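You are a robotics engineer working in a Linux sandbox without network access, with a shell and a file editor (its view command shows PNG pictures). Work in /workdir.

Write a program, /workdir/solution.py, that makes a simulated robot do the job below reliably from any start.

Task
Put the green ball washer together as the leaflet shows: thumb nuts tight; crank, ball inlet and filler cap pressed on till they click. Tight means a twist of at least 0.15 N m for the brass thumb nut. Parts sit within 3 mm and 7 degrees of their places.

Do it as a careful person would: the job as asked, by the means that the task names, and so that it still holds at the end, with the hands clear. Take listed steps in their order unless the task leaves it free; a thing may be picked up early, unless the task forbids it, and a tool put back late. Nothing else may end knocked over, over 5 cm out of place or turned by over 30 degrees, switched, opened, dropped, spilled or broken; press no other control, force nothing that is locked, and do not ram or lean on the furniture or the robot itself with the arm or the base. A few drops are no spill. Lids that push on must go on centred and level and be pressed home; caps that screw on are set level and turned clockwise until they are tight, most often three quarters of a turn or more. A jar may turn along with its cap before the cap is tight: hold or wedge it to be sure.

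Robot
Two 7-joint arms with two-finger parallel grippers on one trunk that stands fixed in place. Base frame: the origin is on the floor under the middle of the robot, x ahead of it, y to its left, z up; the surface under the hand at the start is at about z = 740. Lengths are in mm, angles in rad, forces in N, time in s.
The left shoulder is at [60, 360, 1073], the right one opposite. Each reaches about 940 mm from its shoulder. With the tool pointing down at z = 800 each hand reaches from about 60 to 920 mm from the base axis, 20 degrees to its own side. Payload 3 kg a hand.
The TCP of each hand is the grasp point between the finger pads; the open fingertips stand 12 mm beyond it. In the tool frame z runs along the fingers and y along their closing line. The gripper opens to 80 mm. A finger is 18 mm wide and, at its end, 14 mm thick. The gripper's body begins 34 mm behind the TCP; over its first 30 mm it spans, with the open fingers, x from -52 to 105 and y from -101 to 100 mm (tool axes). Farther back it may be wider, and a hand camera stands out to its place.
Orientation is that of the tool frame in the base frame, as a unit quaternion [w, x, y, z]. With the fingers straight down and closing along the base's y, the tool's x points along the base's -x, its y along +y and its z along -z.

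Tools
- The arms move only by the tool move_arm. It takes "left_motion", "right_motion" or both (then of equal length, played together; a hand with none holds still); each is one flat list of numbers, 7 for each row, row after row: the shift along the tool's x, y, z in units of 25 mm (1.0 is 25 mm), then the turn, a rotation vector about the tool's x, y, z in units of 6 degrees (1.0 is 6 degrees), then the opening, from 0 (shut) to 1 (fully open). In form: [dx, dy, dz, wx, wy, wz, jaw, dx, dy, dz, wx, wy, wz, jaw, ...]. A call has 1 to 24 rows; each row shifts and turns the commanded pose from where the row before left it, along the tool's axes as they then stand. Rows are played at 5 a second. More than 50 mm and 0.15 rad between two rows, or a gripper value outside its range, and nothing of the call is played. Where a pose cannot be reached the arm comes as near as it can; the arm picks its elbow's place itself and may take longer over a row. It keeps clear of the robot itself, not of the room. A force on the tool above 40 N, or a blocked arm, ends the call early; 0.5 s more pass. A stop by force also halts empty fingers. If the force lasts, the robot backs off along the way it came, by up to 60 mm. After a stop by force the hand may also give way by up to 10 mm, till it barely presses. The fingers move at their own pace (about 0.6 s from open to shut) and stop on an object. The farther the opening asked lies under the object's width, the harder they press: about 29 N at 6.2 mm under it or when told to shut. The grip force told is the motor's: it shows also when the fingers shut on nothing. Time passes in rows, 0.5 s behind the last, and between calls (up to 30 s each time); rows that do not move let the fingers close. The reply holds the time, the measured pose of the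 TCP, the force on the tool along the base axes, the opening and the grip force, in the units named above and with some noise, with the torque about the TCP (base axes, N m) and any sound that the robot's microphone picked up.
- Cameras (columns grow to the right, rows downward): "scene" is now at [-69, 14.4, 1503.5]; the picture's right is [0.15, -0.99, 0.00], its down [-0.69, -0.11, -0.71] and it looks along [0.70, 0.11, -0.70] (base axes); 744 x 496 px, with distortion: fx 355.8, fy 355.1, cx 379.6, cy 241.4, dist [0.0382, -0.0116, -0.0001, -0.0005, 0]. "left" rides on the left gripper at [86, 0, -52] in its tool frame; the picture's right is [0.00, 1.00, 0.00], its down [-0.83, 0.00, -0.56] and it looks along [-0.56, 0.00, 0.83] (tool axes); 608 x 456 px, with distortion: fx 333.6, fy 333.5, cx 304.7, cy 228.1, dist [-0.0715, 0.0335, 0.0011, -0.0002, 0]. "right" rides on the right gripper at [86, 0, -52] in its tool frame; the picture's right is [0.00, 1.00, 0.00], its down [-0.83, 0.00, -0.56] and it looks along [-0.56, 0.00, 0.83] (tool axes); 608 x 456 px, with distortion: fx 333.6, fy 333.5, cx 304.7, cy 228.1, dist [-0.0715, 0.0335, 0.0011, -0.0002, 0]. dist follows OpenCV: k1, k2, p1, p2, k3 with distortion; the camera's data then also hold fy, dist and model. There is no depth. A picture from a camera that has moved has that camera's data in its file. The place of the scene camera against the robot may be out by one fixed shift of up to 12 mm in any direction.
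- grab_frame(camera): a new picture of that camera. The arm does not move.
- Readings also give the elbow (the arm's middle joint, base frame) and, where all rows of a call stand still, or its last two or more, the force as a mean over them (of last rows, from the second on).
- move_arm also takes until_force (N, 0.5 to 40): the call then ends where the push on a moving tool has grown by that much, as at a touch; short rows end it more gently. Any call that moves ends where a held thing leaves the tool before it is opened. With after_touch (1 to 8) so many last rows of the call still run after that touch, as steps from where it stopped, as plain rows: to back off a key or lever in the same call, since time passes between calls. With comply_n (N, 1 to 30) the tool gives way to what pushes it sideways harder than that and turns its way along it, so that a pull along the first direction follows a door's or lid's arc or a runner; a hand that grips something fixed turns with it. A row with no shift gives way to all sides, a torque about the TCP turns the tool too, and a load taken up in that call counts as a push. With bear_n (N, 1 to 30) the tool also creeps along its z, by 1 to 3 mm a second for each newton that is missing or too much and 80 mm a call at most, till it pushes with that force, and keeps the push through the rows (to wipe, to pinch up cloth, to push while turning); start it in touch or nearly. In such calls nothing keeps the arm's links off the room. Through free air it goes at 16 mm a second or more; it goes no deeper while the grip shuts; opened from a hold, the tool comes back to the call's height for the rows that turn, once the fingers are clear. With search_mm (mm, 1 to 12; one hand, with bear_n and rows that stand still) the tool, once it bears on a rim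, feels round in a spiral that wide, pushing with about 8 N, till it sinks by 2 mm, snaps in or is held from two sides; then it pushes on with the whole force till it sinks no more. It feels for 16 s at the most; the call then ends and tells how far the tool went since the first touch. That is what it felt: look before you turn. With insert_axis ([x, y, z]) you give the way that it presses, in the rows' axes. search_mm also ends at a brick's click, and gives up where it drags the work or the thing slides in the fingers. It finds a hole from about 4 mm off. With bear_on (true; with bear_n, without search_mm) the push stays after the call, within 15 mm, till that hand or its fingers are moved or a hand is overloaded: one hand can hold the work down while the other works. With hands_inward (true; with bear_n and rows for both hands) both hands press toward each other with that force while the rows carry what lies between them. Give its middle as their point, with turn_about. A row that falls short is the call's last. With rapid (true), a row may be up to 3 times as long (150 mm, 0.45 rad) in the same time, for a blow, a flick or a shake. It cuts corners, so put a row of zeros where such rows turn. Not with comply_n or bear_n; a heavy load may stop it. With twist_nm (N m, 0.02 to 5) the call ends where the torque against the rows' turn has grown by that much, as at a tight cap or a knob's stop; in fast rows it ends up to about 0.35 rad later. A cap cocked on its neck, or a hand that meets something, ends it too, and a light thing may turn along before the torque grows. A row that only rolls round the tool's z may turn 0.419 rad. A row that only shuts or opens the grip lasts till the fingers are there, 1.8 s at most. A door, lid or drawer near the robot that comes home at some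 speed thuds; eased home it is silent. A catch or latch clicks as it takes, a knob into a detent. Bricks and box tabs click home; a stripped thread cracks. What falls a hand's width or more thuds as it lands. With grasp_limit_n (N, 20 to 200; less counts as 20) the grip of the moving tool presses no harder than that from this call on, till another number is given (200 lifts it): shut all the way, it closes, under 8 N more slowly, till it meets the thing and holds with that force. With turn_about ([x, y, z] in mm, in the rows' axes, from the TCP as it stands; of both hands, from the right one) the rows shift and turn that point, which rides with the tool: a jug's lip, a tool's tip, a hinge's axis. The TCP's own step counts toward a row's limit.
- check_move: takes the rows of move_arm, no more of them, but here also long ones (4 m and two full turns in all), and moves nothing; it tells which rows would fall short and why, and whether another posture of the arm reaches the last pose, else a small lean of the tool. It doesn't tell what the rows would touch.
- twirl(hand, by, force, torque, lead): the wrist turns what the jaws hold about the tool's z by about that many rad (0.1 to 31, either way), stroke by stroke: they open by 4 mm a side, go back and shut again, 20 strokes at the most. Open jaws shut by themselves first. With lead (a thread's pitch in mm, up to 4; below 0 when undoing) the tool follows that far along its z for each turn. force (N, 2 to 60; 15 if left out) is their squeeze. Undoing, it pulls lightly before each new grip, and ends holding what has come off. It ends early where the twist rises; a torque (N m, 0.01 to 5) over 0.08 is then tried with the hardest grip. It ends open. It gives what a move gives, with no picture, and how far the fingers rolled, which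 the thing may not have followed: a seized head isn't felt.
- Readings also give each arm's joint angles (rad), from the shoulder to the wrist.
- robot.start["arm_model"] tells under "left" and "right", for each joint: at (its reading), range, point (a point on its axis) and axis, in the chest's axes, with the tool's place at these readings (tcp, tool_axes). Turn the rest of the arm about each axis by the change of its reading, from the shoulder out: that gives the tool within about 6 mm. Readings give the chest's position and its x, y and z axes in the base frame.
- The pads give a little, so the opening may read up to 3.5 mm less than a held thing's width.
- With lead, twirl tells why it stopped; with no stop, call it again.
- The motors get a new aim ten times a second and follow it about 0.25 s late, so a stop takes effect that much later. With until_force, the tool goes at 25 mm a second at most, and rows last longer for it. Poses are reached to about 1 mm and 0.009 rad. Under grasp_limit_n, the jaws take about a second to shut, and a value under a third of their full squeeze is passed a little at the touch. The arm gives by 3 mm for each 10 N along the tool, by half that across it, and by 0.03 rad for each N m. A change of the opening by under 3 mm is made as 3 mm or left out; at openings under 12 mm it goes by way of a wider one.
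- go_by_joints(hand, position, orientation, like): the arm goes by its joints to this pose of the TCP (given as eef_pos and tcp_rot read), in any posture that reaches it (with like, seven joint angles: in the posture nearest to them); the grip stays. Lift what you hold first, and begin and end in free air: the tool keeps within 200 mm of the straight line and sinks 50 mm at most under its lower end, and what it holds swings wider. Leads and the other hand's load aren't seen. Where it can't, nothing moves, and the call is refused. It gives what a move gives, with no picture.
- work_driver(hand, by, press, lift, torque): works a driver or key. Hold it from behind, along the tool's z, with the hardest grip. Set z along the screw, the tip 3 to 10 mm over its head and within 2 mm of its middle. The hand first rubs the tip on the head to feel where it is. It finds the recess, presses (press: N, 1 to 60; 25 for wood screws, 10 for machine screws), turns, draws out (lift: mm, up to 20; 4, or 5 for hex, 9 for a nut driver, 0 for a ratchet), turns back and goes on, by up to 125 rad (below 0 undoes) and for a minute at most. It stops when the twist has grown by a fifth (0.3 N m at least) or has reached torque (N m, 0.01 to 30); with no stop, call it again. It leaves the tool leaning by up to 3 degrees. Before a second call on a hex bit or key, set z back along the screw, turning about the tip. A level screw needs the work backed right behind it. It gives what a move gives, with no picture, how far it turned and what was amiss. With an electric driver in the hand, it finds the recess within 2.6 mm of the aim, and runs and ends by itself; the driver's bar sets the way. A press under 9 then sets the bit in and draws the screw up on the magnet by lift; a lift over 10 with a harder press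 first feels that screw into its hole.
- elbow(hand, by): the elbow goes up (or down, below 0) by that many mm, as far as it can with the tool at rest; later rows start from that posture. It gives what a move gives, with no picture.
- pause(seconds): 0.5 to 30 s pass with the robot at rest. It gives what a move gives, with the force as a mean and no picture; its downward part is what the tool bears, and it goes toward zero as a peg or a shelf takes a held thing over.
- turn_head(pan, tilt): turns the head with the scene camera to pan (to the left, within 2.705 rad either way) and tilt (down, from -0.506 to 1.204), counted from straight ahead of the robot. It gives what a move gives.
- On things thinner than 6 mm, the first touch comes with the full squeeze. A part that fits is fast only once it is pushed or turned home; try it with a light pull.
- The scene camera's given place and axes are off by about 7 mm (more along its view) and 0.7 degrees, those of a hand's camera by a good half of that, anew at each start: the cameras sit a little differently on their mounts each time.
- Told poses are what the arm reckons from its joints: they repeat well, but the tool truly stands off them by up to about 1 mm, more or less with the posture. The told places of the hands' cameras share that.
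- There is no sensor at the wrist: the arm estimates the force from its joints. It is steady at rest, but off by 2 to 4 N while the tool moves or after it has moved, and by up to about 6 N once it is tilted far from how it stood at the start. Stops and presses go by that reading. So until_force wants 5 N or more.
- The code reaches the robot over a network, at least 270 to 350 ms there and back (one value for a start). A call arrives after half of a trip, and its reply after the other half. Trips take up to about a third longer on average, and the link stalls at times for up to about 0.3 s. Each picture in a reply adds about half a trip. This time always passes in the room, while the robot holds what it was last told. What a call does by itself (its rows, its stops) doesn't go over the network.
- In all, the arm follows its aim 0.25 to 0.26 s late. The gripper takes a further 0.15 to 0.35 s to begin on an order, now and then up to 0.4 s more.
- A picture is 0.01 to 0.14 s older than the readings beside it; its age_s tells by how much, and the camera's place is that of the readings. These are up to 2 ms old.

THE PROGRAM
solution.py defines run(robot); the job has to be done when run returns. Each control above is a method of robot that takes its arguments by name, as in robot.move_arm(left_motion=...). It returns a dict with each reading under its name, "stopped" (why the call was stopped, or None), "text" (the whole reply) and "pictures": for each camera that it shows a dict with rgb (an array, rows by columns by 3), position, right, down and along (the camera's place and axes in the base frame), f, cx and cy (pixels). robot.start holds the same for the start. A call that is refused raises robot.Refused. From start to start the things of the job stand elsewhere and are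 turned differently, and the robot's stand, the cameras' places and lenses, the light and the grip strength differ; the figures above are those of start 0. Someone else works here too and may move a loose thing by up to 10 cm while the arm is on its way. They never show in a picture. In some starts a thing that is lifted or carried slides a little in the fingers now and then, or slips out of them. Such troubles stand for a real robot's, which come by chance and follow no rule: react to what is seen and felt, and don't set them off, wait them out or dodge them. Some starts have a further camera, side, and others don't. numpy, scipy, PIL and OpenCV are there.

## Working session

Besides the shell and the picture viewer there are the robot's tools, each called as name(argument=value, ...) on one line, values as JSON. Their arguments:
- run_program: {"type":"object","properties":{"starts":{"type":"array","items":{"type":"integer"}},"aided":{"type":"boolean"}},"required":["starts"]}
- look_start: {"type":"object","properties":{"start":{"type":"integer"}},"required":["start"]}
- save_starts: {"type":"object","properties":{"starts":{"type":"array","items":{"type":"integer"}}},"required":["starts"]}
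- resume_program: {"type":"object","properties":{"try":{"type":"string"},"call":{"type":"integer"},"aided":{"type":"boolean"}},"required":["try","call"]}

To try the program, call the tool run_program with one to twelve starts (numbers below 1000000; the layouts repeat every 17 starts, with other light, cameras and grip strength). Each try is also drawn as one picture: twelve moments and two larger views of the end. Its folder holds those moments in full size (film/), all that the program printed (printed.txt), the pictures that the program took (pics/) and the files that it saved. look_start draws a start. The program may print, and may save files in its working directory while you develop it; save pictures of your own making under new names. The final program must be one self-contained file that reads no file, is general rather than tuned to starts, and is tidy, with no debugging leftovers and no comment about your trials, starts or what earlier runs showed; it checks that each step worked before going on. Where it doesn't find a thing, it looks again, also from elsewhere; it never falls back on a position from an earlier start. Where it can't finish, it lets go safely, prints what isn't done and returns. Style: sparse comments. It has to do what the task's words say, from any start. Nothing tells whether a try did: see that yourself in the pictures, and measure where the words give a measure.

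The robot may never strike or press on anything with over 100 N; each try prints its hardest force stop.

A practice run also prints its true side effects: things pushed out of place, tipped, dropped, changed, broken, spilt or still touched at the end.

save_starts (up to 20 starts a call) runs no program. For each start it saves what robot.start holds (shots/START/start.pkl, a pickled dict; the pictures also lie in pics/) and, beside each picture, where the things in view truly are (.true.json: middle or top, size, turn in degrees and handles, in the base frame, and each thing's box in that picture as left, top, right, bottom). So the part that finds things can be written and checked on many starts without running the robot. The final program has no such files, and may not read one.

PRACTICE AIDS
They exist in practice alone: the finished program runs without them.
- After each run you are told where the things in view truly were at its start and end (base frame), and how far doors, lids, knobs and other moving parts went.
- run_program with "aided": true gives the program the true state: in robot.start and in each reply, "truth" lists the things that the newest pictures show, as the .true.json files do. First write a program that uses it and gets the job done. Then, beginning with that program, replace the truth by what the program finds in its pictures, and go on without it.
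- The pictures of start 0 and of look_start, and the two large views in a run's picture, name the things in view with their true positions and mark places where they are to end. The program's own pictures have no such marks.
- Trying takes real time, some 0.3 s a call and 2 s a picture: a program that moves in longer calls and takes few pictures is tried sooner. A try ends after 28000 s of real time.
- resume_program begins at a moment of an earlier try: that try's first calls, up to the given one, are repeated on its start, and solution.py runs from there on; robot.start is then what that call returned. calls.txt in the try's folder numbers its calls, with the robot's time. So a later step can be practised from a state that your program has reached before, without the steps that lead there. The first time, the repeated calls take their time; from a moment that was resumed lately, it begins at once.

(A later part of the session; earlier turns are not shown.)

```bash
cd /workdir; cat src/e_find.py src/f_arm.py
```

```text
# ---------------------------------------------------------------- finding things

SUITS = np.eye(SLATE + 1, dtype=np.float32)    # how well a colour of a model goes with each colour class
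SUITS[PALE, BLACK], SUITS[SLATE, [BLUE, PALE, BLACK]] = 0.6, (1, 0.7, 0.7)

# A thing as it may be in a picture, how well its colours suit, and the share of its edges found.
Match = namedtuple('Match', 'thing colour share')


def slide_template(view, pieces, masks, box):
    """Slides the picture of (solid, pose) pieces over a box of pixels.

    masks[c] tells how well each pixel suits colour c, masks[TABLE] how well it suits the surround.
    Returns the best score and the shift in pixels that gives it.
    """
    local = [(solid, view.local(T)) for solid, T in pieces]
    uv = np.concatenate([view.project(apply(T, solid.corners)) for solid, T in local])
    scale = view.focal[0] / max(apply(local[-1][1], local[-1][0].middle)[2], 30)
    zoom = min(1.0, 70 / np.ptp(uv, axis=0).max())
    rim = max(2.0, 3 * scale * zoom)
    origin = np.floor(uv.min(0) - (rim + 2) / zoom)
    width, height = np.ceil((uv.max(0) - origin) * zoom + rim + 3).astype(int)
    drawn = np.zeros((height, width), np.uint8)
    for solid, T in local:
        view.paint(drawn, solid, T, origin=origin, zoom=zoom)
    body = (drawn > 0).astype(np.uint8)
    ring = cv2.dilate(body, disc(rim)) - body
    low, high = np.floor(np.multiply(box, zoom)).astype(int)
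    warp = np.c_[np.eye(2) / zoom, origin + low / zoom]
    total = 0
    areas = np.bincount(drawn.ravel())
    shares = np.sqrt(areas) / np.sqrt(areas[1:]).sum()
    for colour in np.flatnonzero(areas):
        shape = ring / max(ring.sum(), 1) if colour == TABLE else (drawn == colour) * shares[colour] / areas[colour]
        crop = cv2.warpAffine(masks[colour], warp, tuple(high - low + (width, height)),
                              flags=cv2.INTER_LINEAR | cv2.WARP_INVERSE_MAP, borderValue=0.4 * (colour != TABLE))
        total = total + cv2.matchTemplate(crop, shape.astype(np.float32), cv2.TM_CCORR)
    _, best, _, at = cv2.minMaxLoc(total)
    return best, (at + low) / zoom


def slide_pose(view, pieces, T, masks, box):
    """The score and the pose of the best match near T, for pieces given relative to T."""
    score, pixels = slide_template(view, [(solid, T @ P) for solid, P in pieces], masks, box)
    middle = apply(T @ pieces[-1][1], pieces[-1][0].middle)
    return score, shift(*view.on_level(view.pixels(middle) + pixels, middle[2])[0] - middle) @ T


def blobs(mask, least):
    count, _, stats, centres = cv2.connectedComponentsWithStats(mask.astype(np.uint8))
    return [(centres[i], stats[i]) for i in np.argsort(-stats[:, 4]) if i and stats[i, 4] >= least]


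class Sight:
    """What a view holds beyond the things that are already accounted for."""

    def __init__(self, view, known):
        self.view = view
        self.drawn = np.zeros(view.size[::-1], np.uint8)
        self.covered = np.zeros_like(self.drawn)
        for owner, solid, T in view.blockers:
            if not isinstance(owner, Thing):
                view.paint(self.covered, solid, T, 1)
        for thing in known:
            self.account(thing)

    def account(self, thing):
        self.view.paint(self.drawn, thing.kind.solid, self.view.local(thing.pose))

    def spare(self, colour):
        """Pixels of a colour that no known thing explains."""
        own = self.drawn > 0 if colour in (PALE, BLACK) else SUITS[self.drawn, colour] > 0
        taken = cv2.dilate(own.astype(np.uint8) | self.covered, disc(2))
        return (self.view.colours == colour) & (taken == 0)

    def masks(self, solid, key):
        """How well each pixel suits each colour of a solid, and the surround of one that is sought by a key colour."""
        classes = self.view.colours
        unsure = 0.45 * ((self.covered > 0) | (self.drawn > 0) & (classes != TABLE))
        masks = {}
        for colour in {*solid.colours, WOOD, RED}:
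            suits = sum(SUITS[colour, seen] * self.spare(seen) for seen in np.flatnonzero(SUITS[colour]))
            masks[colour] = np.maximum(suits, unsure).astype(np.float32)
        spill = self.spare(key)
        if key == PALE:
            spill = cv2.morphologyEx(spill.astype(np.uint8), cv2.MORPH_OPEN, disc(2))
        masks[TABLE] = -spill.astype(np.float32)
        return masks


def settle(view, owner, solid, T, spins):
    """Fits a thing that lies on the table; returns its pose and the share of its edges found."""
    middle = shift(*apply(T, solid.middle))
    before, after = view.local(middle), inv(middle) @ T
    reach = max(4, 0.11 * solid.radius)
    step = max(0.6, 1.2 * before[2, 3] / view.focal[0], reach / 9)
    swing = np.degrees(1.5 * step / solid.radius)
    moves = twists(spread(reach, step), spread(reach, step), 0, 0, 0, spread(max(7, 3 * swing) * spins, swing))
    middle = middle @ moves[edge_scores(view, owner, solid, before @ moves @ after).argmax()]

    def pose(x):
        return middle @ shift(x[0], x[1]) @ rz(x[2]) @ after

    slack = (4, 4, 8 if spins else 0.01)
    x, (share,) = fit_edges([(view, owner, solid, lambda x: view.local(pose(x)))], slack, (3, 2, 2))
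    return pose(x), share


def in_sight(view, owner, solid, T):
    """The share of a solid's near side that the view shows."""
    local = view.local(T)
    return view.shows(apply(local, solid.seen_skin(inv(local)[:3, 3], 120)[:, :3]), owner).mean()


def likeness(view, owner, solid, T):
    """The share of a solid's visible skin that has its colour in the picture."""
    skin = solid.seen_skin(inv(T)[:3, 3])
    points = apply(T, skin[:, :3])
    keep = view.shows(points, owner)
    u, v = np.round(view.project(points[keep])).astype(int).T
    seen, own = view.colours[v, u], skin[keep, 6].astype(int)
    mirrored = (own == PALE) * np.select([seen == TABLE, seen == GREEN], [0.5, 0], 1)
    return np.maximum(SUITS[own, seen] > 0, mirrored).sum() / (keep.sum() + 2)


def spot(sight, kind, stand, level, allowed):
    """Matches for a part that lies in a certain way at a certain height, among what a sight leaves unexplained."""
    view, solid, masks = sight.view, kind.solid, None
    scale = view.focal[0] / (view.pose[2, 3] - view.level)
    seeds = cv2.morphologyEx(sight.spare(stand.colour).astype(np.uint8), cv2.MORPH_OPEN, disc(max(1, 1.4 * scale)))
    middle = apply(stand.pose, solid.middle)
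    pieces = ([(stand.rest.solid, np.eye(4))] if stand.rest else []) + [(solid, stand.pose)]
    for centre, (left, top, width, height, area) in blobs(seeds, 25):
        at = view.on_level(centre, level + middle[2])[0]
        extent = 2 * solid.radius * view.focal[0] / np.linalg.norm(at - view.pose[:3, 3])
        if not allowed(at, 40) or not 0.02 < area / extent ** 2 < 4:
            continue
        masks = masks or sight.masks(solid, stand.colour)
        reach = np.array([width, height]) / 2 + extent * (0.4 if kind in (CRANK, SIGN) else 0.15)
        tries = [slide_pose(view, pieces, shift(*at[:2], level) @ rz(yaw) @ shift(*-middle[:2]), masks, (-reach, reach))
                 for yaw in kind.headings(stand.pose, 15)]
        tries.sort(key=lambda t: -t[0])
        for score, T in tries[:4]:
            if score > max(0.3, tries[0][0] - 0.12):
                T = slide_pose(view, pieces, T, masks, ((-6, -6), (6, 6)))[1]
                T, share = settle(view, None, solid, T @ stand.pose, kind.spins(stand.pose))
                base = T @ inv(stand.pose)
                if allowed(apply(T, solid.middle), 0):
                    thing = Thing(kind, T, 'loose', stand.rest and Thing(stand.rest, base, 'fixed'))
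                    yield Match(thing, slide_pose(view, pieces, base, masks, ((0, 0), (0, 0)))[0], share)


def face_flag(view, thing):
    """Turns the sign's pose round if the red flag shows on its blank side, or fails to show on its face."""
    eye = inv(view.local(thing.pose))[:3, 3]
    facing = thing.pose if eye[0] < 0 else thing.pose @ rz(180)
    points = apply(view.local(facing), np.array([(-2.1, y, z) for y in (0, -3, -6) for z in (52, 54, 56)]))
    if abs(unit(eye - 54 * Z)[0]) > 0.3 and view.shows(points, thing).all():
        u, v = np.round(view.project(points)).astype(int).T
        thing.pose = facing if np.mean(view.colours[v, u] == RED) > 0.3 else facing @ rz(180)


def tub_masks(view):
    masks = {c: (view.colours == c).astype(np.float32) for c in (GREEN, YELLOW)}
    masks[PALE], masks[TABLE] = np.full_like(masks[GREEN], 0.5), -masks[GREEN]
    return masks


def find_tub(view):
    """The tub in a view from afar, told from the lid by its yellow label."""
    masks, pieces, found = tub_masks(view), [(TUB.solid, np.eye(4))], []
    for centre, _ in blobs(view.colours == YELLOW, 40)[:6]:
        label = view.on_level(centre, view.level + 60)[0]
        if within_reach(label):
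            reach = 25 * view.focal / np.linalg.norm(label - view.pose[:3, 3])
            found += [slide_pose(view, pieces, shift(*label[:2], view.level) @ rz(yaw) @ shift(90), masks, (-reach, reach))
                      for yaw in spread(48, 4)]
    score, T = max(found, key=lambda f: f[0], default=(0, None))
    return T if score > 0.55 else None


def find_leaflet(view, tub):
    """The leaflet behind the tub, by its outline and its twelve figures."""
    light = np.log(view.tone[..., 0] + 8)
    ink = np.minimum(blur(cv2.morphologyEx(light, cv2.MORPH_CLOSE, disc(9)) - light, 1.5), 0.5)
    figures, gaps = (apply(ry(25), np.array([(0, y, z) for y in columns for z in (43, 129, 216)]))
                     for columns in ((-147, -48, 50, 149), (-198, -97, 1, 99, 198)))
    found = []
    for yaw in spread(20, 2):
        poses = tub.pose @ shift(200) @ twists(spread(90, 4), spread(300, 5), 0, 0, 0, yaw)
        dark, blank = (view.sample(ink, view.pixels(points @ poses[0, :3, :3].T + poses[:, None, :3, 3])).mean(1)
                       for points in (figures, gaps))
        score = edge_scores(view, None, LEAFLET.solid, view.local(poses)) + 2 * (dark - blank)
        found.append((score.max(), poses[score.argmax()]))
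    return max(found, key=lambda f: f[0])[1]


def within_reach(point, margin=0):
    return 400 - margin < point[0] < 980 + margin and -620 - margin < point[1] < 720 + margin


# ---------------------------------------------------------------- arms

WRIST_BALL = 52.0


class Trouble(Exception):
    """A step did not work out."""


class Stuck(Exception):
    """The job cannot go on."""


class Chain:
    """The joints of one arm."""

    def __init__(self, model, chest, side):
        self.side = side
        self.rest, self.limits = np.array(model['at']), np.array(model['range'])
        self.limits[3, 0] = 0.48
        self.points = apply(chest, np.array(model['point']))
        self.axes = unit(np.array(model['axis']) @ chest[:3, :3].T)
        self.tool = chest @ pose_of(model['tcp'], np.transpose(model['tool_axes']))

    def frames(self, q):
        turns = Rotation.from_rotvec(((q - self.rest)[..., None] * self.axes).reshape(-1, 3)).as_matrix().reshape(-1, 7, 3, 3)
        R, t, points, axes = np.tile(np.eye(3), (len(q), 1, 1)), np.zeros((len(q), 3)), [], []
        for i in range(7):
            points.append(R @ self.points[i] + t)
            axes.append(R @ self.axes[i])
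            R = R @ turns[:, i]
            t = points[-1] - R @ self.points[i]
        return R @ self.tool[:3, :3], R @ self.tool[:3, 3] + t, np.stack(points, 1), np.stack(axes, 1)

    def pose(self, q):
        R, t, _, _ = self.frames(q[None])
        return pose_of(t[0], R[0])

    def clearance(self, q, cloud):
        """The least gap, in some postures, between a cloud and the balls that enclose the wrist and the near forearm."""
        R, tool, points, axes = self.frames(np.reshape(q, (-1, 7)))
        along, knuckle, forearm, inner = R[..., 2], points[:, 5], self.side * axes[:, 4], -self.side * axes[:, 5]
        spine = [tool - 247 * along, tool - 157 * along, tool - 207 * along, knuckle - 8 * inner, knuckle + 85 * inner,
                 knuckle + 170 * forearm + 20 * inner, knuckle + 260 * forearm]
        centres = np.concatenate([np.linspace(a, b, 5) for a, b in zip(spine, spine[1:])]).reshape(-1, 3)
        high = cloud[cloud[:, 2] > centres[:, 2].min() - WRIST_BALL - 30]
        return cdist(high, centres).min(initial=np.inf) - WRIST_BALL

    def solve(self, goals):
        """Joint angles, elbow up, for each tool pose, and a cost that is infinite where it is out of reach."""
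        goals = np.reshape(goals, (-1, 4, 4))
        q = np.tile([0, 0.4, 0, 1.5, 0, 1.2, 0.0], (len(goals), 1))
        away = goals[:, :3, 3] - self.points[0]
        q[:, 0] = np.arctan2(away[:, 1], away[:, 0]) * self.axes[0, 2]
        R, _, _, axes = self.frames(q)
        q[:, 6] = np.arctan2((np.cross(R[..., 0], goals[:, :3, 0]) * axes[:, 6]).sum(1), (R[..., 0] * goals[:, :3, 0]).sum(1))
        free = [0, 1, 3, 4, 5, 6]
        for _ in range(22):
            R, p, points, axes = self.frames(q)
            miss = np.c_[(goals[:, :3, 3] - p) / 300, Rotation.from_matrix(goals[:, :3, :3] @ R.transpose(0, 2, 1)).as_rotvec()]
            J = np.concatenate([np.cross(axes, p[:, None] - points) / 300, axes], 2)[:, free]
            step = np.linalg.solve(J @ J.transpose(0, 2, 1) + 1e-3 * np.eye(6), J @ miss[..., None])[..., 0]
            q[:, free] += step / np.maximum(1, np.abs(step).max(1, keepdims=True) / 0.4)
            q[:, :6] = np.clip(q[:, :6], *self.limits[:6].T)
        q[:, 6] = (q[:, 6] - self.limits[6].mean() + np.pi) % (2 * np.pi) + self.limits[6].mean() - np.pi
        room = np.minimum(q - self.limits[:, 0], self.limits[:, 1] - q).min(1)
        cost = 40 * np.maximum(0, 0.5 - room) + 2 * np.abs(q[:, 4]) + 0.8 * np.abs(q[:, 6])
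        return q, np.where((np.linalg.norm(miss, axis=1) < 0.003) & (room > 0.12), cost, np.inf)


def line(start, goal, speed, turn_rate=38.0):
    """Poses along a straight move, one for each fifth of a second."""
    count = max(1, int(np.ceil(5 * max(distance(start, goal) / speed, angle(start, goal) / turn_rate))))
    steps = np.r_[0.35, 0.7, np.ones(count - 2), 0.7, 0.35] if speed > 40 and count > 1 else np.ones(count)
    return [between(start, goal, part) for part in np.cumsum(steps) / steps.sum()]


class Arm:
    """One arm: what it reads, where its camera sits and what it holds."""

    def __init__(self, robot, name):
        self.robot, self.name = robot, name
        start = robot.start
        self.side = 1 if name == 'left' else -1
        chest = pose_of(start['chest position'], np.transpose(start['chest axes']))
        self.chain = Chain(start['arm_model'][name], chest, self.side)
        self.read(start)
        self.aim, self.jaw = self.pose, 80.0
        self.mount, self.camera_error = inv(self.pose) @ View(start['pictures'][name]).told, np.eye(4)
        self.bias = np.zeros(3)
        self.held = self.grip = self.width = self.least = self.origin = self.first_look = None
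        self.parked = self.clicked = False

    def read(self, reply):
        w, *xyz = reply[self.name + '_tcp_rot']
        self.pose = pose_of(reply[self.name + '_eef_pos'], Rotation.from_quat([*xyz, w]).as_matrix())
        self.force = np.array(reply[self.name + '_wrist_force'])
        self.moment = np.array(reply[self.name + '_moment'])  #dbg
        self.opening = reply[self.name + '_opening']
        self.joints = np.array(reply[self.name + '_joint angles'])
        if re.search('heard:.*(snap|click)', reply['text']):
            self.clicked = True
        return reply

    def lost_grip(self):
        return self.opening < self.least

    @property
    def hand(self):
        return Hand(max(self.jaw, self.opening), self.held and (self.held.kind.solid, self.grip))

    def play(self, poses, touching=False, **how):
        """Runs through poses, one a row, from the pose last aimed at. Returns why it stopped early, or None."""
        for first in range(0, len(poses), 24):
            path = [self.aim, *poses[first:first + 24]]
            steps = [inv(a) @ b for a, b in zip(path, path[1:])]
            rows = [float(v) for step in steps for v in (*step[:3, 3] / 25, *rotvec(step) / rad(6), self.jaw / 80)]
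            try:
                stopped = self.read(self.robot.move_arm(**{self.name + '_motion': rows}, **how))['stopped']
            except self.robot.Refused as refusal:
                raise Trouble(f'a move was refused: {refusal}') from None
            if stopped:
                fine = [between(a, b, part) for a, b in zip(path, path[1:]) for part in np.linspace(0, 1, 12)]
                near = min(fine, key=lambda T: distance(T, self.pose) + angle(T, self.pose))
                self.aim = near if 'until_force' in how and distance(near, self.pose) < 3 else self.pose
            elif not touching and (distance(path[-1], self.pose) > 6 or angle(path[-1], self.pose) > 5):
                self.aim, stopped = self.pose, 'fell short'
            else:
                self.aim = between(path[-1], self.pose, 0 if touching else 0.4)
            if self.held and ('left the tool' in str(stopped) or self.lost_grip()):
                self.opening = 0.0
                raise Trouble(f'the {self.held.kind.name} slipped out of the fingers')
            if stopped:
                return stopped
        return None

    def move(self, goal, speed=120.0, **how):
        return self.play(line(self.aim, goal, speed), **how)

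    def feel(self, goal, force=12.0, speed=25.0):
        """Moves slowly till a touch; returns how far from the goal it ended."""
        self.move(goal, speed, touching=True, until_force=force)
        return distance(self.pose, goal)

    def search(self, way, width):
        """Feels round on a rim for the hole."""
        self.play([self.aim] * 3, True, bear_n=8, search_mm=width, insert_axis=[float(v) for v in way @ self.aim[:3, :3]])
        self.aim = self.pose

    def rise(self, height):
        clear = shift(z=min(height, 20)) @ self.aim
        self.play(line(self.aim, clear, 30) + line(clear, shift(z=height) @ self.aim, 80))

    def wrist_passes(self, cloud, depth):
        """Whether the wrist stays clear when the hand sinks that far, if need be with the elbow raised."""
        if self.chain.clearance(self.joints, cloud + depth * Z) < 8:
            self.read(self.robot.elbow(hand=self.name, by=200))
        return self.chain.clearance(self.joints, cloud + depth * Z) > 3

    def swing(self, goal):
        """Goes to a pose by the joints, into the usual posture."""
        x, y, z, w = Rotation.from_matrix(goal[:3, :3]).as_quat().tolist()
        try:
            self.read(self.robot.go_by_joints(hand=self.name, position=goal[:3, 3].tolist(), orientation=[w, x, y, z],
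                                              like=self.chain.solve(goal)[0][0].tolist()))
        except self.robot.Refused as refusal:
            raise Trouble(f'a move was refused: {refusal}') from None
        self.aim = self.pose

    def set_jaw(self, opening):
        if opening != self.jaw:
            self.jaw = float(np.clip(opening, 0, 80))
            self.play([self.aim], touching=True)

    def line_up(self, goal, way):
        """Comes to a goal from one side till the reading is in line with it, since the arm sticks in tiny moves."""
        aim = goal
        for _ in range(4):
            back = shift(*5 * way) @ aim
            self.play(line(self.aim, back, 25) + line(back, aim, 25), touching=True)
            miss = np.cross(way, np.cross((goal - self.pose)[:3, 3], way))
            if np.linalg.norm(miss) < 0.35:
                break
            aim = shift(*0.7 * miss) @ aim
```

```bash
cd /workdir; cat src/g_bench.py
```

```text
# ---------------------------------------------------------------- the bench

CLEAR = 85.0    # above this height no loose part stands in the way


class Bench:
    """What is known of the table, and the looking and moving that go by it."""

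    def __init__(self, robot):
        self.robot = robot
        self.arms = [Arm(robot, 'left'), Arm(robot, 'right')]
        self.level = 740.0
        self.things, self.mistakes, self.ground = [], [], []
        self.upset, self.shunned = set(), Counter()
        self.tub = self.leaflet = None
        self.place = None    # where the washer belongs, while it is moved aside

    def standing(self):
        return [t for t in self.things if t.state != 'held'] + [t.rest for t in self.things if t.rest]

    def loose(self, kind):
        return [t for t in self.things if t.kind is kind and t.state == 'loose']

    def assembly(self):
        return [t for t in self.things if t is self.tub or t.state == 'seated']

    def washer(self):
        """The tub, and the lid once it is on."""
        return [t for t in self.assembly() if t.kind in (TUB, LID)]

    def cloud(self, *but):
        clouds = [apply(t.pose, t.kind.solid.cloud) for t in self.standing() if t not in but]
        return np.concatenate(clouds + [np.zeros((0, 3))]).astype(np.float32)

    def leave_rest(self, thing):
        self.things.append(thing.rest)
        thing.rest = None

    def lose(self, thing):
        self.things.remove(thing)
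        self.mistakes.append((thing.kind, thing.middle))
        self.upset.add(thing.kind)

    # ------------------------------------------------------------ moving

    def tracks(self, arm, goal):
        """Ways over the table to a goal, the best first. A part is carried round the open tub, not over it."""
        ends = np.array([arm.aim[:2, 3], goal[:2, 3]])
        if not arm.held or arm.held.kind is LID or len(self.washer()) > 1:
            return [ends]
        ring = apply(self.tub.pose, np.array([(0, -90, 0), (-125, -85, 0), (-125, 85, 0), (0, 90, 0)]))

        def cost(track):
            points = np.concatenate([np.linspace(a, b, 40) for a, b in zip(track, track[1:])])
            x, y, _ = np.abs(apply(inv(self.tub.pose), np.c_[points, points[:, 0]])).T
            return np.linalg.norm(np.diff(points, axis=0), axis=1) @ np.where((x < 95) & (y < 62), 9, 1)[1:] + 40 * len(track)

        detours = [np.r_[ends[:1], ring[a:b, :2][::way], ends[1:]] for b in range(5) for a in range(b) for way in (1, -1)]
        return [track for track in sorted(detours, key=cost)[:4] if cost(track) < cost(ends)] + [ends]

    def route(self, arm, goal):
        """Waypoints up and across, to above a goal, that keep the hand clear of everything known."""
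        hand, cloud, start = arm.hand, self.cloud(), arm.aim
        q = arm.chain.solve([start, goal])[0]
        winding = abs(q[0, 6] - q[1, 6]) > 2
        halfway = arm.chain.pose(q.mean(0)) if winding else between(start, goal, 0.5)
        for track in self.tracks(arm, goal):
            marks = np.cumsum(np.r_[0, np.linalg.norm(np.diff(track, axis=0), axis=1) + 1e-6])
            marks /= marks[-1]
            parts = np.union1d(marks, [0.5] * int(winding))
            turned = [between(start, halfway, 2 * p) if p < 0.5 else between(halfway, goal, 2 * p - 1) for p in parts]
            for height in self.level + np.arange(CLEAR, 400, 15):
                heights = np.interp(parts, (0, 1), np.maximum(height, (start[2, 3], goal[2, 3])))
                places = np.c_[np.interp(parts, marks, track[:, 0]), np.interp(parts, marks, track[:, 1]), heights]
                way = [placed(T, place) for T, place in zip(turned, places)]
                poses = way + [T for leg in zip(way, way[1:]) for T in line(*leg, 39, 20)[1::2]]
                if all(hand.clearance(T, cloud, self.level + CLEAR - 24) > 18 for T in poses):
                    q, costs = arm.chain.solve(poses)
                    if len(track) > 2 and np.isinf(costs[1:len(way) - 1]).any():
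                        break
                    if arm.chain.clearance(q, cloud) > 22:
                        return way
        raise Trouble('no free way for the arm')

    def travel(self, arm, goal, alone=True):
        for other in self.arms:
            if alone and other is not arm:
                self.park(other)
        arm.parked = False
        for again in (True, False):
            way = self.route(arm, goal)
            poses = line(arm.aim, way[0], 90) if distance(arm.aim, way[0]) > 1 else []
            stopped = arm.play(poses + [T for leg in zip(way, way[1:]) for T in line(*leg, 170)])
            if stopped != 'fell short' or not again:
                break
            self.unwind(arm)
        if stopped:
            raise Trouble('the arm did not get there')
        if distance(way[-1], goal) > 1 and arm.feel(goal) > 4:
            arm.move(shift(z=30) @ arm.aim, 40)
            raise Trouble('something is in the way')

    def parking(self, arm):
        return shift(430, 470 * arm.side, self.level + 280) @ DOWN

    def park(self, arm):
        if not arm.parked:
            way = [arm.aim, *self.route(arm, self.parking(arm)), self.parking(arm)]
            if arm.play([T for leg in zip(way, way[1:]) if not np.allclose(*leg) for T in line(*leg, 150)]) == 'fell short':
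                self.unwind(arm)
            arm.parked = True

    def unwind(self, arm):
        """Frees an arm that has run into the ends of its joints: well up, then by the joints to its parking place."""
        arm.move(shift(z=max(0, self.level + 310 - arm.aim[2, 3])) @ arm.aim, 60)
        if arm.pose[2, 3] > self.level + 250:
            arm.swing(self.parking(arm))

    def stand_off(self, arm, target, reach, yaw=0.0, lean=10.0):
        """Takes the camera to look at a point from about that distance and heading."""
        hand, cloud = arm.hand, self.cloud()
        ways = sorted(((turned, leaned, farther) for turned in spread(90, 15) for leaned in spread(30, 10) for farther in (0, 50)),
                      key=lambda w: abs(w[0]) + abs(w[1]) + w[2])
        poses = []
        for turned, leaned, farther in ways:
            camera = rz(yaw + turned) @ ry(lean + leaned) @ DOWN @ arm.mount
            poses.append(placed(camera, target - (reach + farther) * camera[:3, 2]) @ inv(arm.mount))
        for pose, q, cost in zip(poses, *arm.chain.solve(poses)):
            if cost < 8 and hand.clearance(pose, cloud, self.level + CLEAR - 24) > 20 and arm.chain.clearance(q, cloud) > 28:
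                self.travel(arm, pose)
                return True
        return False

    # ------------------------------------------------------------ looking

    def look(self, arm):
        view = View(self.robot.grab_frame(camera=arm.name)['pictures'][arm.name], self.level)
        view.pose = shift(*arm.bias) @ view.told @ arm.camera_error
        self.list_blockers(arm, view)
        return view

    def list_blockers(self, arm, view):
        tool = inv(arm.mount)
        view.blockers = [(arm, FINGER, tool @ rz(side) @ shift(y=arm.opening / 2)) for side in (0, 180)]
        view.blockers += [(t, t.kind.solid, view.local(t.pose)) for t in self.standing()]
        if arm.held:
            view.blockers.append((arm.held, arm.held.kind.solid, tool @ arm.grip))

    def find_fixtures(self):
        """The tub and the leaflet, roughly, from the head."""
        for arm in self.arms:
            self.park(arm)
        for pan in (None, 0.0, 0.4, -0.4):
            if pan is not None:
                self.robot.turn_head(pan=pan, tilt=0.75)
            view = View(self.robot.grab_frame(camera='scene')['pictures']['scene'], self.level)
            pose = find_tub(view)
            if pose is not None:
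                self.tub = Thing(TUB, pose, 'fixed')
                self.leaflet = Thing(LEAFLET, find_leaflet(view, self.tub), 'fixed')
                self.things = [self.tub, self.leaflet]
                return
        raise Trouble('the tub was not found')

    def sight_washer(self, view):
        """Likely poses of the tub within some centimetres of where it is thought to be."""
        bodies, masks, T = self.washer(), tub_masks(view), self.tub.pose
        pieces = [(t.kind.solid, inv(T) @ t.pose) for t in bodies]
        for reach, yaws in ((110, spread(16, 4)), (20, spread(4, 1))):
            T = max((slide_pose(view, pieces, T @ rz(yaw), masks, ((-reach, -reach), (reach, reach))) for yaw in yaws),
                    key=lambda t: t[0])[1]
        view.blockers = [blocker for blocker in view.blockers if blocker[0] not in self.assembly()]
        found = []
        for rise in (0, -3, 3) if len(bodies) == 1 else (0,):
            poses = T @ twists(spread(9, 1.5), spread(9, 1.5), rise, 0, 0, spread(4, 0.8))
            scores = edge_scores(view, None, pieces[-1][0], view.local(poses @ pieces[-1][1]))
            found.append(poses[scores.argmax()])
        return found

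    def find_fingers(self, arm, view):
        """Where the hand's camera sits, roughly, by how it sees the open fingers."""
        told = arm.mount @ inv(arm.camera_error)
        errors = twists(spread(12, 1.2), spread(12, 1.2), spread(14, 2), 0, 0, 0)
        view.blockers = []
        arm.camera_error = errors[edge_scores(view, arm, FINGER_MARKS, inv(told @ errors)).argmax()]
        arm.mount, view.pose = told @ arm.camera_error, view.told @ arm.camera_error
        self.list_blockers(arm, view)

    def calibrate(self, arm):
        """Learns where the hand's camera truly sits, and where the tub stands, from several views of the tub."""
        views, tubs, tools = [], [], []
        for reach, yaw, lean in ((320, 0, 15), (230, 70, 0), (240, -95, 5), (250, -170, 25), (230, 0, -10), (280, -45, 0), (280, 30, 20)):
            if len(views) < 5 and self.stand_off(arm, self.tub.middle, reach, yaw * arm.side, lean):
                view = self.look(arm)
                if not views:
                    self.find_fingers(arm, view)
                T, share = max((fit_pose(view, self.tub, view.local(pose), (4, 4, 4, 1, 1, 2), (5, 3, 2, 2))
                                for pose in self.sight_washer(view)), key=lambda fit: fit[1])
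                if share > 0.55:
                    views.append(view)
                    tubs.append(T)
                    tools.append(arm.pose)
                    seen = shift(*(view.pose @ T)[:2, 3], self.level) @ rz(heading(view.pose @ T))
                    self.leaflet.pose, self.tub.pose = shift(*(seen - self.tub.pose)[:3, 3]) @ self.leaflet.pose, seen
        if len(views) < 3:
            raise Trouble('the tub was not seen well')
        # The camera's told place is off the tool's by a fixed shift in the room, besides its mount.
        apart = np.concatenate([(tool - view.told)[:3, 3] for tool, view in zip(tools, views)] + [np.zeros(3)])
        terms = [np.c_[np.eye(3), tool[:3, :3]] for tool in tools] + [np.eye(3, 6) * (0.2, 0.2, 1, 0, 0, 0)]
        arm.bias = np.linalg.lstsq(np.concatenate(terms), apart, rcond=None)[0][:3]
        for view in views:
            view.told = shift(*arm.bias) @ view.told
        told = np.mean([inv(tool) @ view.told for tool, view in zip(tools, views)], 0)
        told = pose_of(told[:3, 3], told[:3, :3])
        rough, corners = self.tub.pose, np.array(list(np.ndindex(2, 2, 2))) * (180, 110, 100) - (90, 55, 0)

        def tub(x):
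            return rough @ shift(*x[6:9]) @ rz(x[9])

        def misses(x):
            apart = [apply(view.told @ twist(x) @ T, corners) - apply(tub(x), corners) for view, T in zip(views, tubs)]
            return np.r_[np.ravel(apart), x / slack]

        slack = np.array([4, 4, 4, 0.5, 0.5, 0.5, 30, 30, 2, 10])
        x = least_squares(misses, np.zeros(10), loss='soft_l1').x
        for view in views:
            view.blockers = view.blockers[:2]
        sightings = [(view, None, TUB.solid, lambda x, v=view: inv(v.told @ twist(x)) @ tub(x)) for view in views]
        x, _ = fit_edges(sightings, slack, (3, 2), x)
        sightings += [(view, arm, FINGER_MARKS, lambda x: inv(told @ twist(x))) for view in views]
        x, shares = fit_edges(sightings, slack, (4, 3, 2), x)
        if np.mean(shares) < 0.65:
            raise Trouble('the views of the tub do not agree')
        arm.camera_error, arm.mount = twist(x), told @ twist(x)
        self.leaflet.pose = shift(*(tub(x) - rough)[:3, 3]) @ self.leaflet.pose
        self.tub.pose, self.level = tub(x), tub(x)[2, 3]
        for view in views:
            view.pose = view.told @ arm.camera_error
            self.list_blockers(arm, view)
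        poses = self.leaflet.pose @ twists(spread(27, 1.5), spread(16, 2), 0, 0, 0, spread(5, 0.5))
        self.leaflet.pose = poses[sum(edge_scores(view, self.leaflet, LEAFLET.solid, view.local(poses)) for view in views).argmax()]

    def move_washer(self, motion):
        for thing in self.assembly():
            thing.pose = motion @ thing.pose

    def track_washer(self, view, point):
        """Brings the washer's pose up to date from a view, truest round a point on it; tells whether it was seen."""
        about = self.tub.pose @ shift(*point)
        bodies = self.washer()

        def moved(x):
            return about @ shift(*x[:2]) @ rz(x[2]) @ inv(about)

        x, shares = fit_edges([(view, t, t.kind.solid, lambda x, t=t: view.local(moved(x) @ t.pose)) for t in bodies],
                              (2, 2, 0.5), (8, 5, 3, 2, 2))
        print('     washer', x, np.round(shares, 2))  #dbg
        if max(shares) > 0.35:
            self.move_washer(moved(x))
            [note(view, t, view.local(t.pose)) for t in bodies]  #dbg
        return max(shares) > 0.35

    def refind_washer(self, arm):
        """Looks at the whole washer, which may have been pushed."""
        for yaw in (0, 60, -60):
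            if self.stand_off(arm, self.tub.middle, 300, yaw, 15):
                view = self.look(arm)
                motion = self.sight_washer(view)[0] @ inv(self.tub.pose)
                self.move_washer(motion)
                self.list_blockers(arm, view)
                if self.track_washer(view, 0 * Z):
                    return
                self.move_washer(inv(motion))

    def on_lid(self, point, margin):
        lids = [t for t in self.things if t.kind is LID and t.state != 'held']
        return any((np.abs(apply(inv(t.pose), point)[:2]) < np.add((88, 71), margin)).all() for t in lids)

    def on_table(self, point, margin):
        """Whether a part could lie on the table at a point: in reach, beside the tub and the lid, and before the leaflet."""
        x, y, _ = apply(inv(self.leaflet.pose), point)
        beside = (np.abs(apply(inv(self.tub.pose), point)[:2]) > np.subtract((95, 70), margin)).any()
        return within_reach(point, margin) and beside and not self.on_lid(point, -margin) and not (x > margin and abs(y) < 210)

    def observe(self, arm):
        """Checks the loose things that the hand's camera shows, and looks for the missing ones."""
        view = self.look(arm)
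        eye, confirmed, unsure = view.pose[:3, 3], [], []
        for thing in [t for t in self.things if t.state == 'loose']:
            solid, reach = thing.kind.solid, np.linalg.norm(thing.middle - eye)
            shown = in_sight(view, thing, solid, thing.pose) if reach < 330 else 0
            if shown > 0.7:
                pose, thing.share = settle(view, thing, solid, thing.pose, thing.kind.spins(thing.pose))
                there = thing.share > max(0.4, 0.7 - 0.45 * likeness(view, thing, solid, view.local(pose)))
                if there and reach < 1.2 * thing.range:
                    thing.pose = pose
                if there and reach / shown ** 3 > 0.75 * thing.range:
                    thing.range = min(reach / shown ** 3, thing.range)
                    confirmed.append(thing)
                else:
                    self.things.remove(thing)
                    unsure.append((thing, there))
        self.list_blockers(arm, view)
        awaited = [stand.rest for kind in self.missing() for stand in kind.stands]
        sight = Sight(view, [t for t in self.standing() if t.kind not in awaited])
        for kind in PARTS:
            confirmed += self.pick_out(sight, kind)
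            for thing, there in [entry for entry in unsure if entry[0].kind is kind]:
                twin = next((t for t in confirmed if np.linalg.norm(t.middle - thing.middle) < max(15, kind.solid.radius / 3)), None)
                if twin is None and there and kind in self.missing():
                    self.things.append(thing)
                    confirmed.append(thing)
                    sight.account(thing)
                elif twin is None:
                    self.mistakes.append((kind, thing.middle))
                elif there and twin.kind is kind and thing.share > twin.share + 0.05:
                    twin.pose, twin.rest = thing.pose, thing.rest
        for thing in confirmed:
            if thing.kind is SIGN:
                face_flag(view, thing)
        return confirmed

    def pick_out(self, sight, kind):
        """Adds the missing parts of a kind that a sight shows well; one that was upset may lie anyhow."""
        view, found = sight.view, []
        stands, floors = kind.stands[:1], [(self.level, self.on_table)]
        if kind in self.upset:
            stands = kind.stands
            floors += [(t.pose[2, 3] + 5, self.on_lid) for t in self.standing() if t.kind is LID]
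        for _ in range(kind.count + 2):
            if kind not in self.missing():
                break
            taken = [t.middle for t in self.standing() if t.kind.count]
            matches = [match for stand in stands for floor in floors for match in spot(sight, kind, stand, *floor)
                       if all(np.linalg.norm(match.thing.middle - point) > 12 for point in taken)]
            thing, colour, share = max(matches, key=lambda m: m.colour + m.share, default=(None, 0, 0))
            spotted(view, matches)  #dbg
            if colour + share < 1.15:
                break
            reach, shown = np.linalg.norm(thing.middle - view.pose[:3, 3]), in_sight(view, None, kind.solid, thing.pose)
            doubtful = any(k is kind and np.linalg.norm(p - thing.middle) < 8 for k, p in self.mistakes)
            if colour > 0.5 and reach < (220 if doubtful else 420) and shown > 0.7:
                thing.range, thing.share = reach / shown ** 3, share
                self.things.append(thing)
                if self.on_table(thing.middle, 0) or kind is LID:
                    self.ground += [thing.middle[:2] + 12 * np.array(way) for way in ((1, 0), (-1, 0), (0, 1), (0, -1))]
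                found.append(thing)
            for t in filter(None, (thing.rest, thing)):
                sight.account(t)
                view.blockers.append((t, t.kind.solid, view.local(t.pose)))
        return found

    def missing(self):
        return [kind for kind in PARTS if sum(t.kind is kind for t in self.things) < kind.count]

    def lookouts(self, arm):
        """Where to look for parts on an arm's side: point, distance and heading, the likeliest first."""
        x, y, z = self.tub.pose[:3, 3]
        for ahead, aside, reach, yaw in ((-70, 250, 290, 0), (70, 240, 290, 0), (70, 130, 240, -45), (-110, 130, 240, -30),
                                         (0, 400, 280, 0), (110, 330, 240, 30), (-120, 330, 240, 30), (-150, 0, 240, 0)):
            yield np.array([x + ahead, y + aside * arm.side, z]), reach, yaw * arm.side

    def survey(self, arm, first, last):
        for lookout in list(self.lookouts(arm))[first:last]:
            if self.missing() and self.stand_off(arm, *lookout):
                self.observe(arm)

    def look_anew(self, kind):
        """Takes a fresh look at the loose parts of a kind, which may lie otherwise than was thought."""
        self.upset.add(kind)
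        for thing in self.loose(kind):
            arm, thing.range = self.arms[int(thing.middle[1] < self.tub.pose[1, 3])], np.inf
            arm.jaw = 80
            if self.stand_off(arm, thing.middle, 200):
                self.observe(arm)

    def seek(self, kind):
        """Looks for a part that is not where it was: first close by, then everywhere."""
        near = next((point for lost, point in self.mistakes[::-1] if lost is kind), self.tub.middle)
        arms = sorted(self.arms, key=lambda arm: arm.side * (self.tub.pose[1, 3] - near[1]))
        close = [(arms[0], (np.r_[near[:2], self.level], reach, yaw * arms[0].side))
                 for reach, yaw in ((270, 0), (230, -70), (230, 70))]
        for count, (arm, lookout) in enumerate(close + [(arm, lookout) for arm in arms for lookout in self.lookouts(arm)]):
            if kind not in self.missing():
                break
            if count:
                self.upset.add(kind)
            arm.jaw = 80
            if self.stand_off(arm, *lookout):
                self.observe(arm)
```

```bash
cd /workdir; cat src/h_plan.py
```

```text
# ---------------------------------------------------------------- planning

REGRIP = 14.0    # what setting a part down on the way costs, in the units of Chain.solve

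# A way to have a hand on a part: its cost, the part's pose at rest, the tool's pose, and whether that is in the seat.
Way = namedtuple('Way', 'cost pose tool seated')
Plan = namedtuple('Plan', 'cost thing arm grip start stop')


def room_for(bench, tool, opening, cloud, drop=0.0):
    """How much higher than a pose the hand must stop to have room, and the gap that is left."""
    hand = bare_hand(round(opening))
    for rise in np.arange(0, drop + 1, 2.0):
        gap = hand.clearance(shift(z=rise) @ tool, cloud, bench.level - 2, 12)
        if gap > 2.2 and (gap > 3.5 or rise > drop - 2):
            return rise, min(gap, *(hand.clearance(shift(z=rise + up) @ tool, cloud, bench.level, 12) for up in (15, 40)))
    return 0.0, 0.0


def leaning(solid, pose, tool):
    """The tool's pose with the part on one edge, so that the tool stands a little straighter and the part still settles right."""
    middle = shift(*apply(pose, solid.middle))
    lean = middle @ turn(rad(9) * unit(np.cross(Z, tool[:3, 2]))) @ inv(middle)
    return shift(z=apply(pose, solid.corners)[:, 2].min() - apply(lean @ pose, solid.corners)[:, 2].min()) @ lean @ tool


def ways_to(bench, kind, pose, cloud, grips, seat=None, putting=False):
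    """For each arm and grip, the cheapest way to have the hand on a part at a pose."""
    cloud = cloud[np.linalg.norm(cloud[:, :2] - pose[:2, 3], axis=1) < 350]
    options = []
    for part in [pose @ T for T in (seat.turns if seat else kind.alike)]:
        for grip in grips:
            tool = part @ grip.pose
            if tool[2, 2] < -0.5 and abs(tool[2, 1]) < 0.2 and (not grip.skewed or part[2, :3] @ grip.up > 0.99):
                options.append((grip, Way(grip.cost / 2, part, tool, seat is not None)))
                if putting and tool[2, 2] > -0.76 and not grip.skewed:
                    options.append((grip, Way(grip.cost / 2 + 3, part, leaning(kind.solid, part, tool), False)))
    ways, rooms = {}, {}
    arms = bench.arms[1:] if seat and kind is CRANK else bench.arms
    for arm in arms if options else ():
        q, costs = arm.chain.solve([shift(z=up) @ way.tool for _, way in options for up in (0, 90)])
        q, costs = q.reshape(-1, 2, 7), costs.reshape(-1, 2).max(1)
        for k in np.argsort(costs):
            grip, way = options[k]
            known = ways[arm, grip].cost if (arm, grip) in ways else np.inf
            if way.cost + costs[k] < known:
                if k not in rooms:
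                    rooms[k] = room_for(bench, way.tool, grip.width + (6 if seat else 12), cloud, seat.drop if seat else 0)
                rise, gap = rooms[k]
                cost = way.cost + costs[k] + 0.4 * rise + 0.5 * max(0, 8 - gap) + bench.shunned[arm, grip]
                if gap > 2 and cost < known:
                    wrist = arm.chain.clearance(q[k], cloud - rise * Z)
                    cost += 0.4 * max(0, 28 - wrist)
                    if wrist > 10 and cost < known:
                        ways[arm, grip] = way._replace(cost=cost)
    return ways


def free_spots(bench, thing, cloud, toward, count=5):
    """Places clear of a cloud among the parts, where there is surely table."""
    ground = np.array(bench.ground)
    grid = np.stack(np.meshgrid(*(np.arange(a, b, 20) for a, b in zip(ground.min(0), ground.max(0)))), -1).reshape(-1, 2)
    grid = grid[Delaunay(ground).find_simplex(grid) >= 0]
    low, high = (cKDTree(points[:, :2]).query(grid)[0] for points in (cloud, cloud[cloud[:, 2] > bench.level + 45]))
    merit = np.minimum(low, 70) + np.minimum(high, 110) - 0.25 * np.linalg.norm(grid - toward[:2], axis=1) - 0.2 * grid[:, 0]
    spots = []
    for k in np.argsort(-merit):
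        if low[k] > min(thing.kind.solid.radius, 35) + 18 and bench.on_table(np.r_[grid[k], bench.level], -30):
            if len(spots) < count and all(np.linalg.norm(grid[k] - other) > 70 for other in spots):
                spots.append(grid[k])
    return spots


def stopovers(bench, thing, toward, stands):
    """Poses in which a part could be set down on the way."""
    kind, cloud = thing.kind, bench.cloud(thing)
    if bench.place is not None:
        cloud = np.r_[cloud, apply(bench.place, TUB.solid.cloud)]
    others = cKDTree(cloud)
    poses = [shift(x, y, bench.level) @ rz(yaw) @ shift(*-apply(stand.pose, kind.solid.middle)[:2]) @ stand.pose
             for x, y in free_spots(bench, thing, cloud, toward)
             for stand in stands if stand.rest is None for yaw in kind.headings(stand.pose, 45)]
    return [pose for pose in poses if others.query(apply(pose, kind.solid.cloud[::4]))[0].min() > 18]


def cheapest(thing, here, onward):
    plans = [Plan(way.cost + onward[key].cost, thing, *key, way, onward[key]) for key, way in here.items() if key in onward]
    return min(plans, key=lambda plan: plan.cost, default=Plan(np.inf, *[None] * 5))


def by_stopovers(bench, thing, there, toward, thorough):
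    """The first carry of the cheapest way to a seat on which a part is set down and taken anew."""
    kind, cloud, onward = thing.kind, bench.cloud(thing), dict(there)
    here = ways_to(bench, kind, thing.pose, cloud, [*kind.grips, *kind.spare, *kind.skewed])
    grips = [grip for _, grip in [*there, *sorted(here, key=lambda key: here[key].cost)[:40]]]
    grips = list(dict.fromkeys(grips + [grip for grip in [*kind.grips, *kind.spare] if thorough]))
    poses = stopovers(bench, thing, toward, kind.stands if thorough else kind.stands[:1]) if here else []
    stops = [ways_to(bench, kind, pose, cloud, grips, putting=True) for pose in poses]
    for ways in stops * 3:
        flat = {key: way for key, way in ways.items() if np.allclose(way.tool, way.pose @ key[1].pose)}
        rest = REGRIP + cheapest(thing, flat, onward).cost
        for key, way in ways.items():
            if way.cost + rest < (onward[key].cost if key in onward else np.inf):
                onward[key] = way._replace(cost=way.cost + rest)
    return cheapest(thing, here, onward)


def plan_for(bench, seat):
    """The next carry on the best way from the table to a seat, or None."""
    kind, goal = seat.kind, bench.tub.pose @ seat.pose
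    strays = [thing for thing in bench.loose(kind) if thing is seat.thing or bench.on_lid(thing.middle, 0)]
    things = strays or bench.loose(kind)
    there = ways_to(bench, kind, goal, bench.cloud(*strays), kind.grips, seat)
    plans = [cheapest(thing, ways_to(bench, kind, thing.pose, bench.cloud(thing), kind.grips), there) for thing in things]
    for thorough, enough in ((False, 2 * REGRIP), (True, 1000)):
        if min(plan.cost for plan in plans) > enough:
            plans += [by_stopovers(bench, thing, there, goal[:3, 3], thorough) for thing in things]
    plan = min(plans, key=lambda plan: plan.cost)
    return plan if plan.thing else None


def slides_freely(bench, place):
    """Whether the washer can be dragged to a place without meeting anything or leaving the table."""
    points = np.concatenate([apply(t.pose, t.kind.solid.cloud) for t in bench.assembly()])
    others, step = cKDTree(bench.cloud(*bench.assembly())), (place - bench.tub.pose)[:3, 3]
    gaps = [others.query(points + part * step, distance_upper_bound=10)[0].min() for part in np.linspace(0, 1, 12)]
    return min(gaps[1:]) > min(6, gaps[0] - 1) and place[0, 3] > np.min(bench.ground, 0)[0] + 55


def better_place(bench, seat):
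    """A place for the washer from which it does not bar the way to a part, or None."""
    if bench.place is None:
        bench.place = bench.tub.pose
    for ahead in (-45, -95, 45):
        place = bench.place @ shift(ahead)
        if distance(place, bench.tub.pose) > 15 and slides_freely(bench, place):
            step = shift(*(place - bench.tub.pose)[:3, 3])
            bench.move_washer(step)
            plan = plan_for(bench, seat)
            bench.move_washer(inv(step))
            if plan:
                return place
    return None


def swing_of(bench, arm, tool, nut):
    """How far, either way from now, the hand can go round a nut, given the tool's pose for each angle."""
    turns = spread(240, 10)
    poses = [tool(turned) for turned in turns]
    q, cost = arm.chain.solve(poses)
    cloud, ends = bench.cloud(nut), []
    for step in (1, -1):
        k = len(turns) // 2
        while (0 <= k + step < len(turns) and np.isfinite(cost[k + step]) and np.abs(q[k + step] - q[k]).max() < 0.4
               and bare_hand(30).clearance(poses[k + step], cloud, bench.level) > 1.5
               and arm.chain.clearance(q[k + step], cloud) > 18):
            k += step
        ends.append(turns[k])
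    extra = max(0, ends[0] - ends[1] - 240) / 2
    return max(0, ends[0] - extra), min(0, ends[1] + extra)
```

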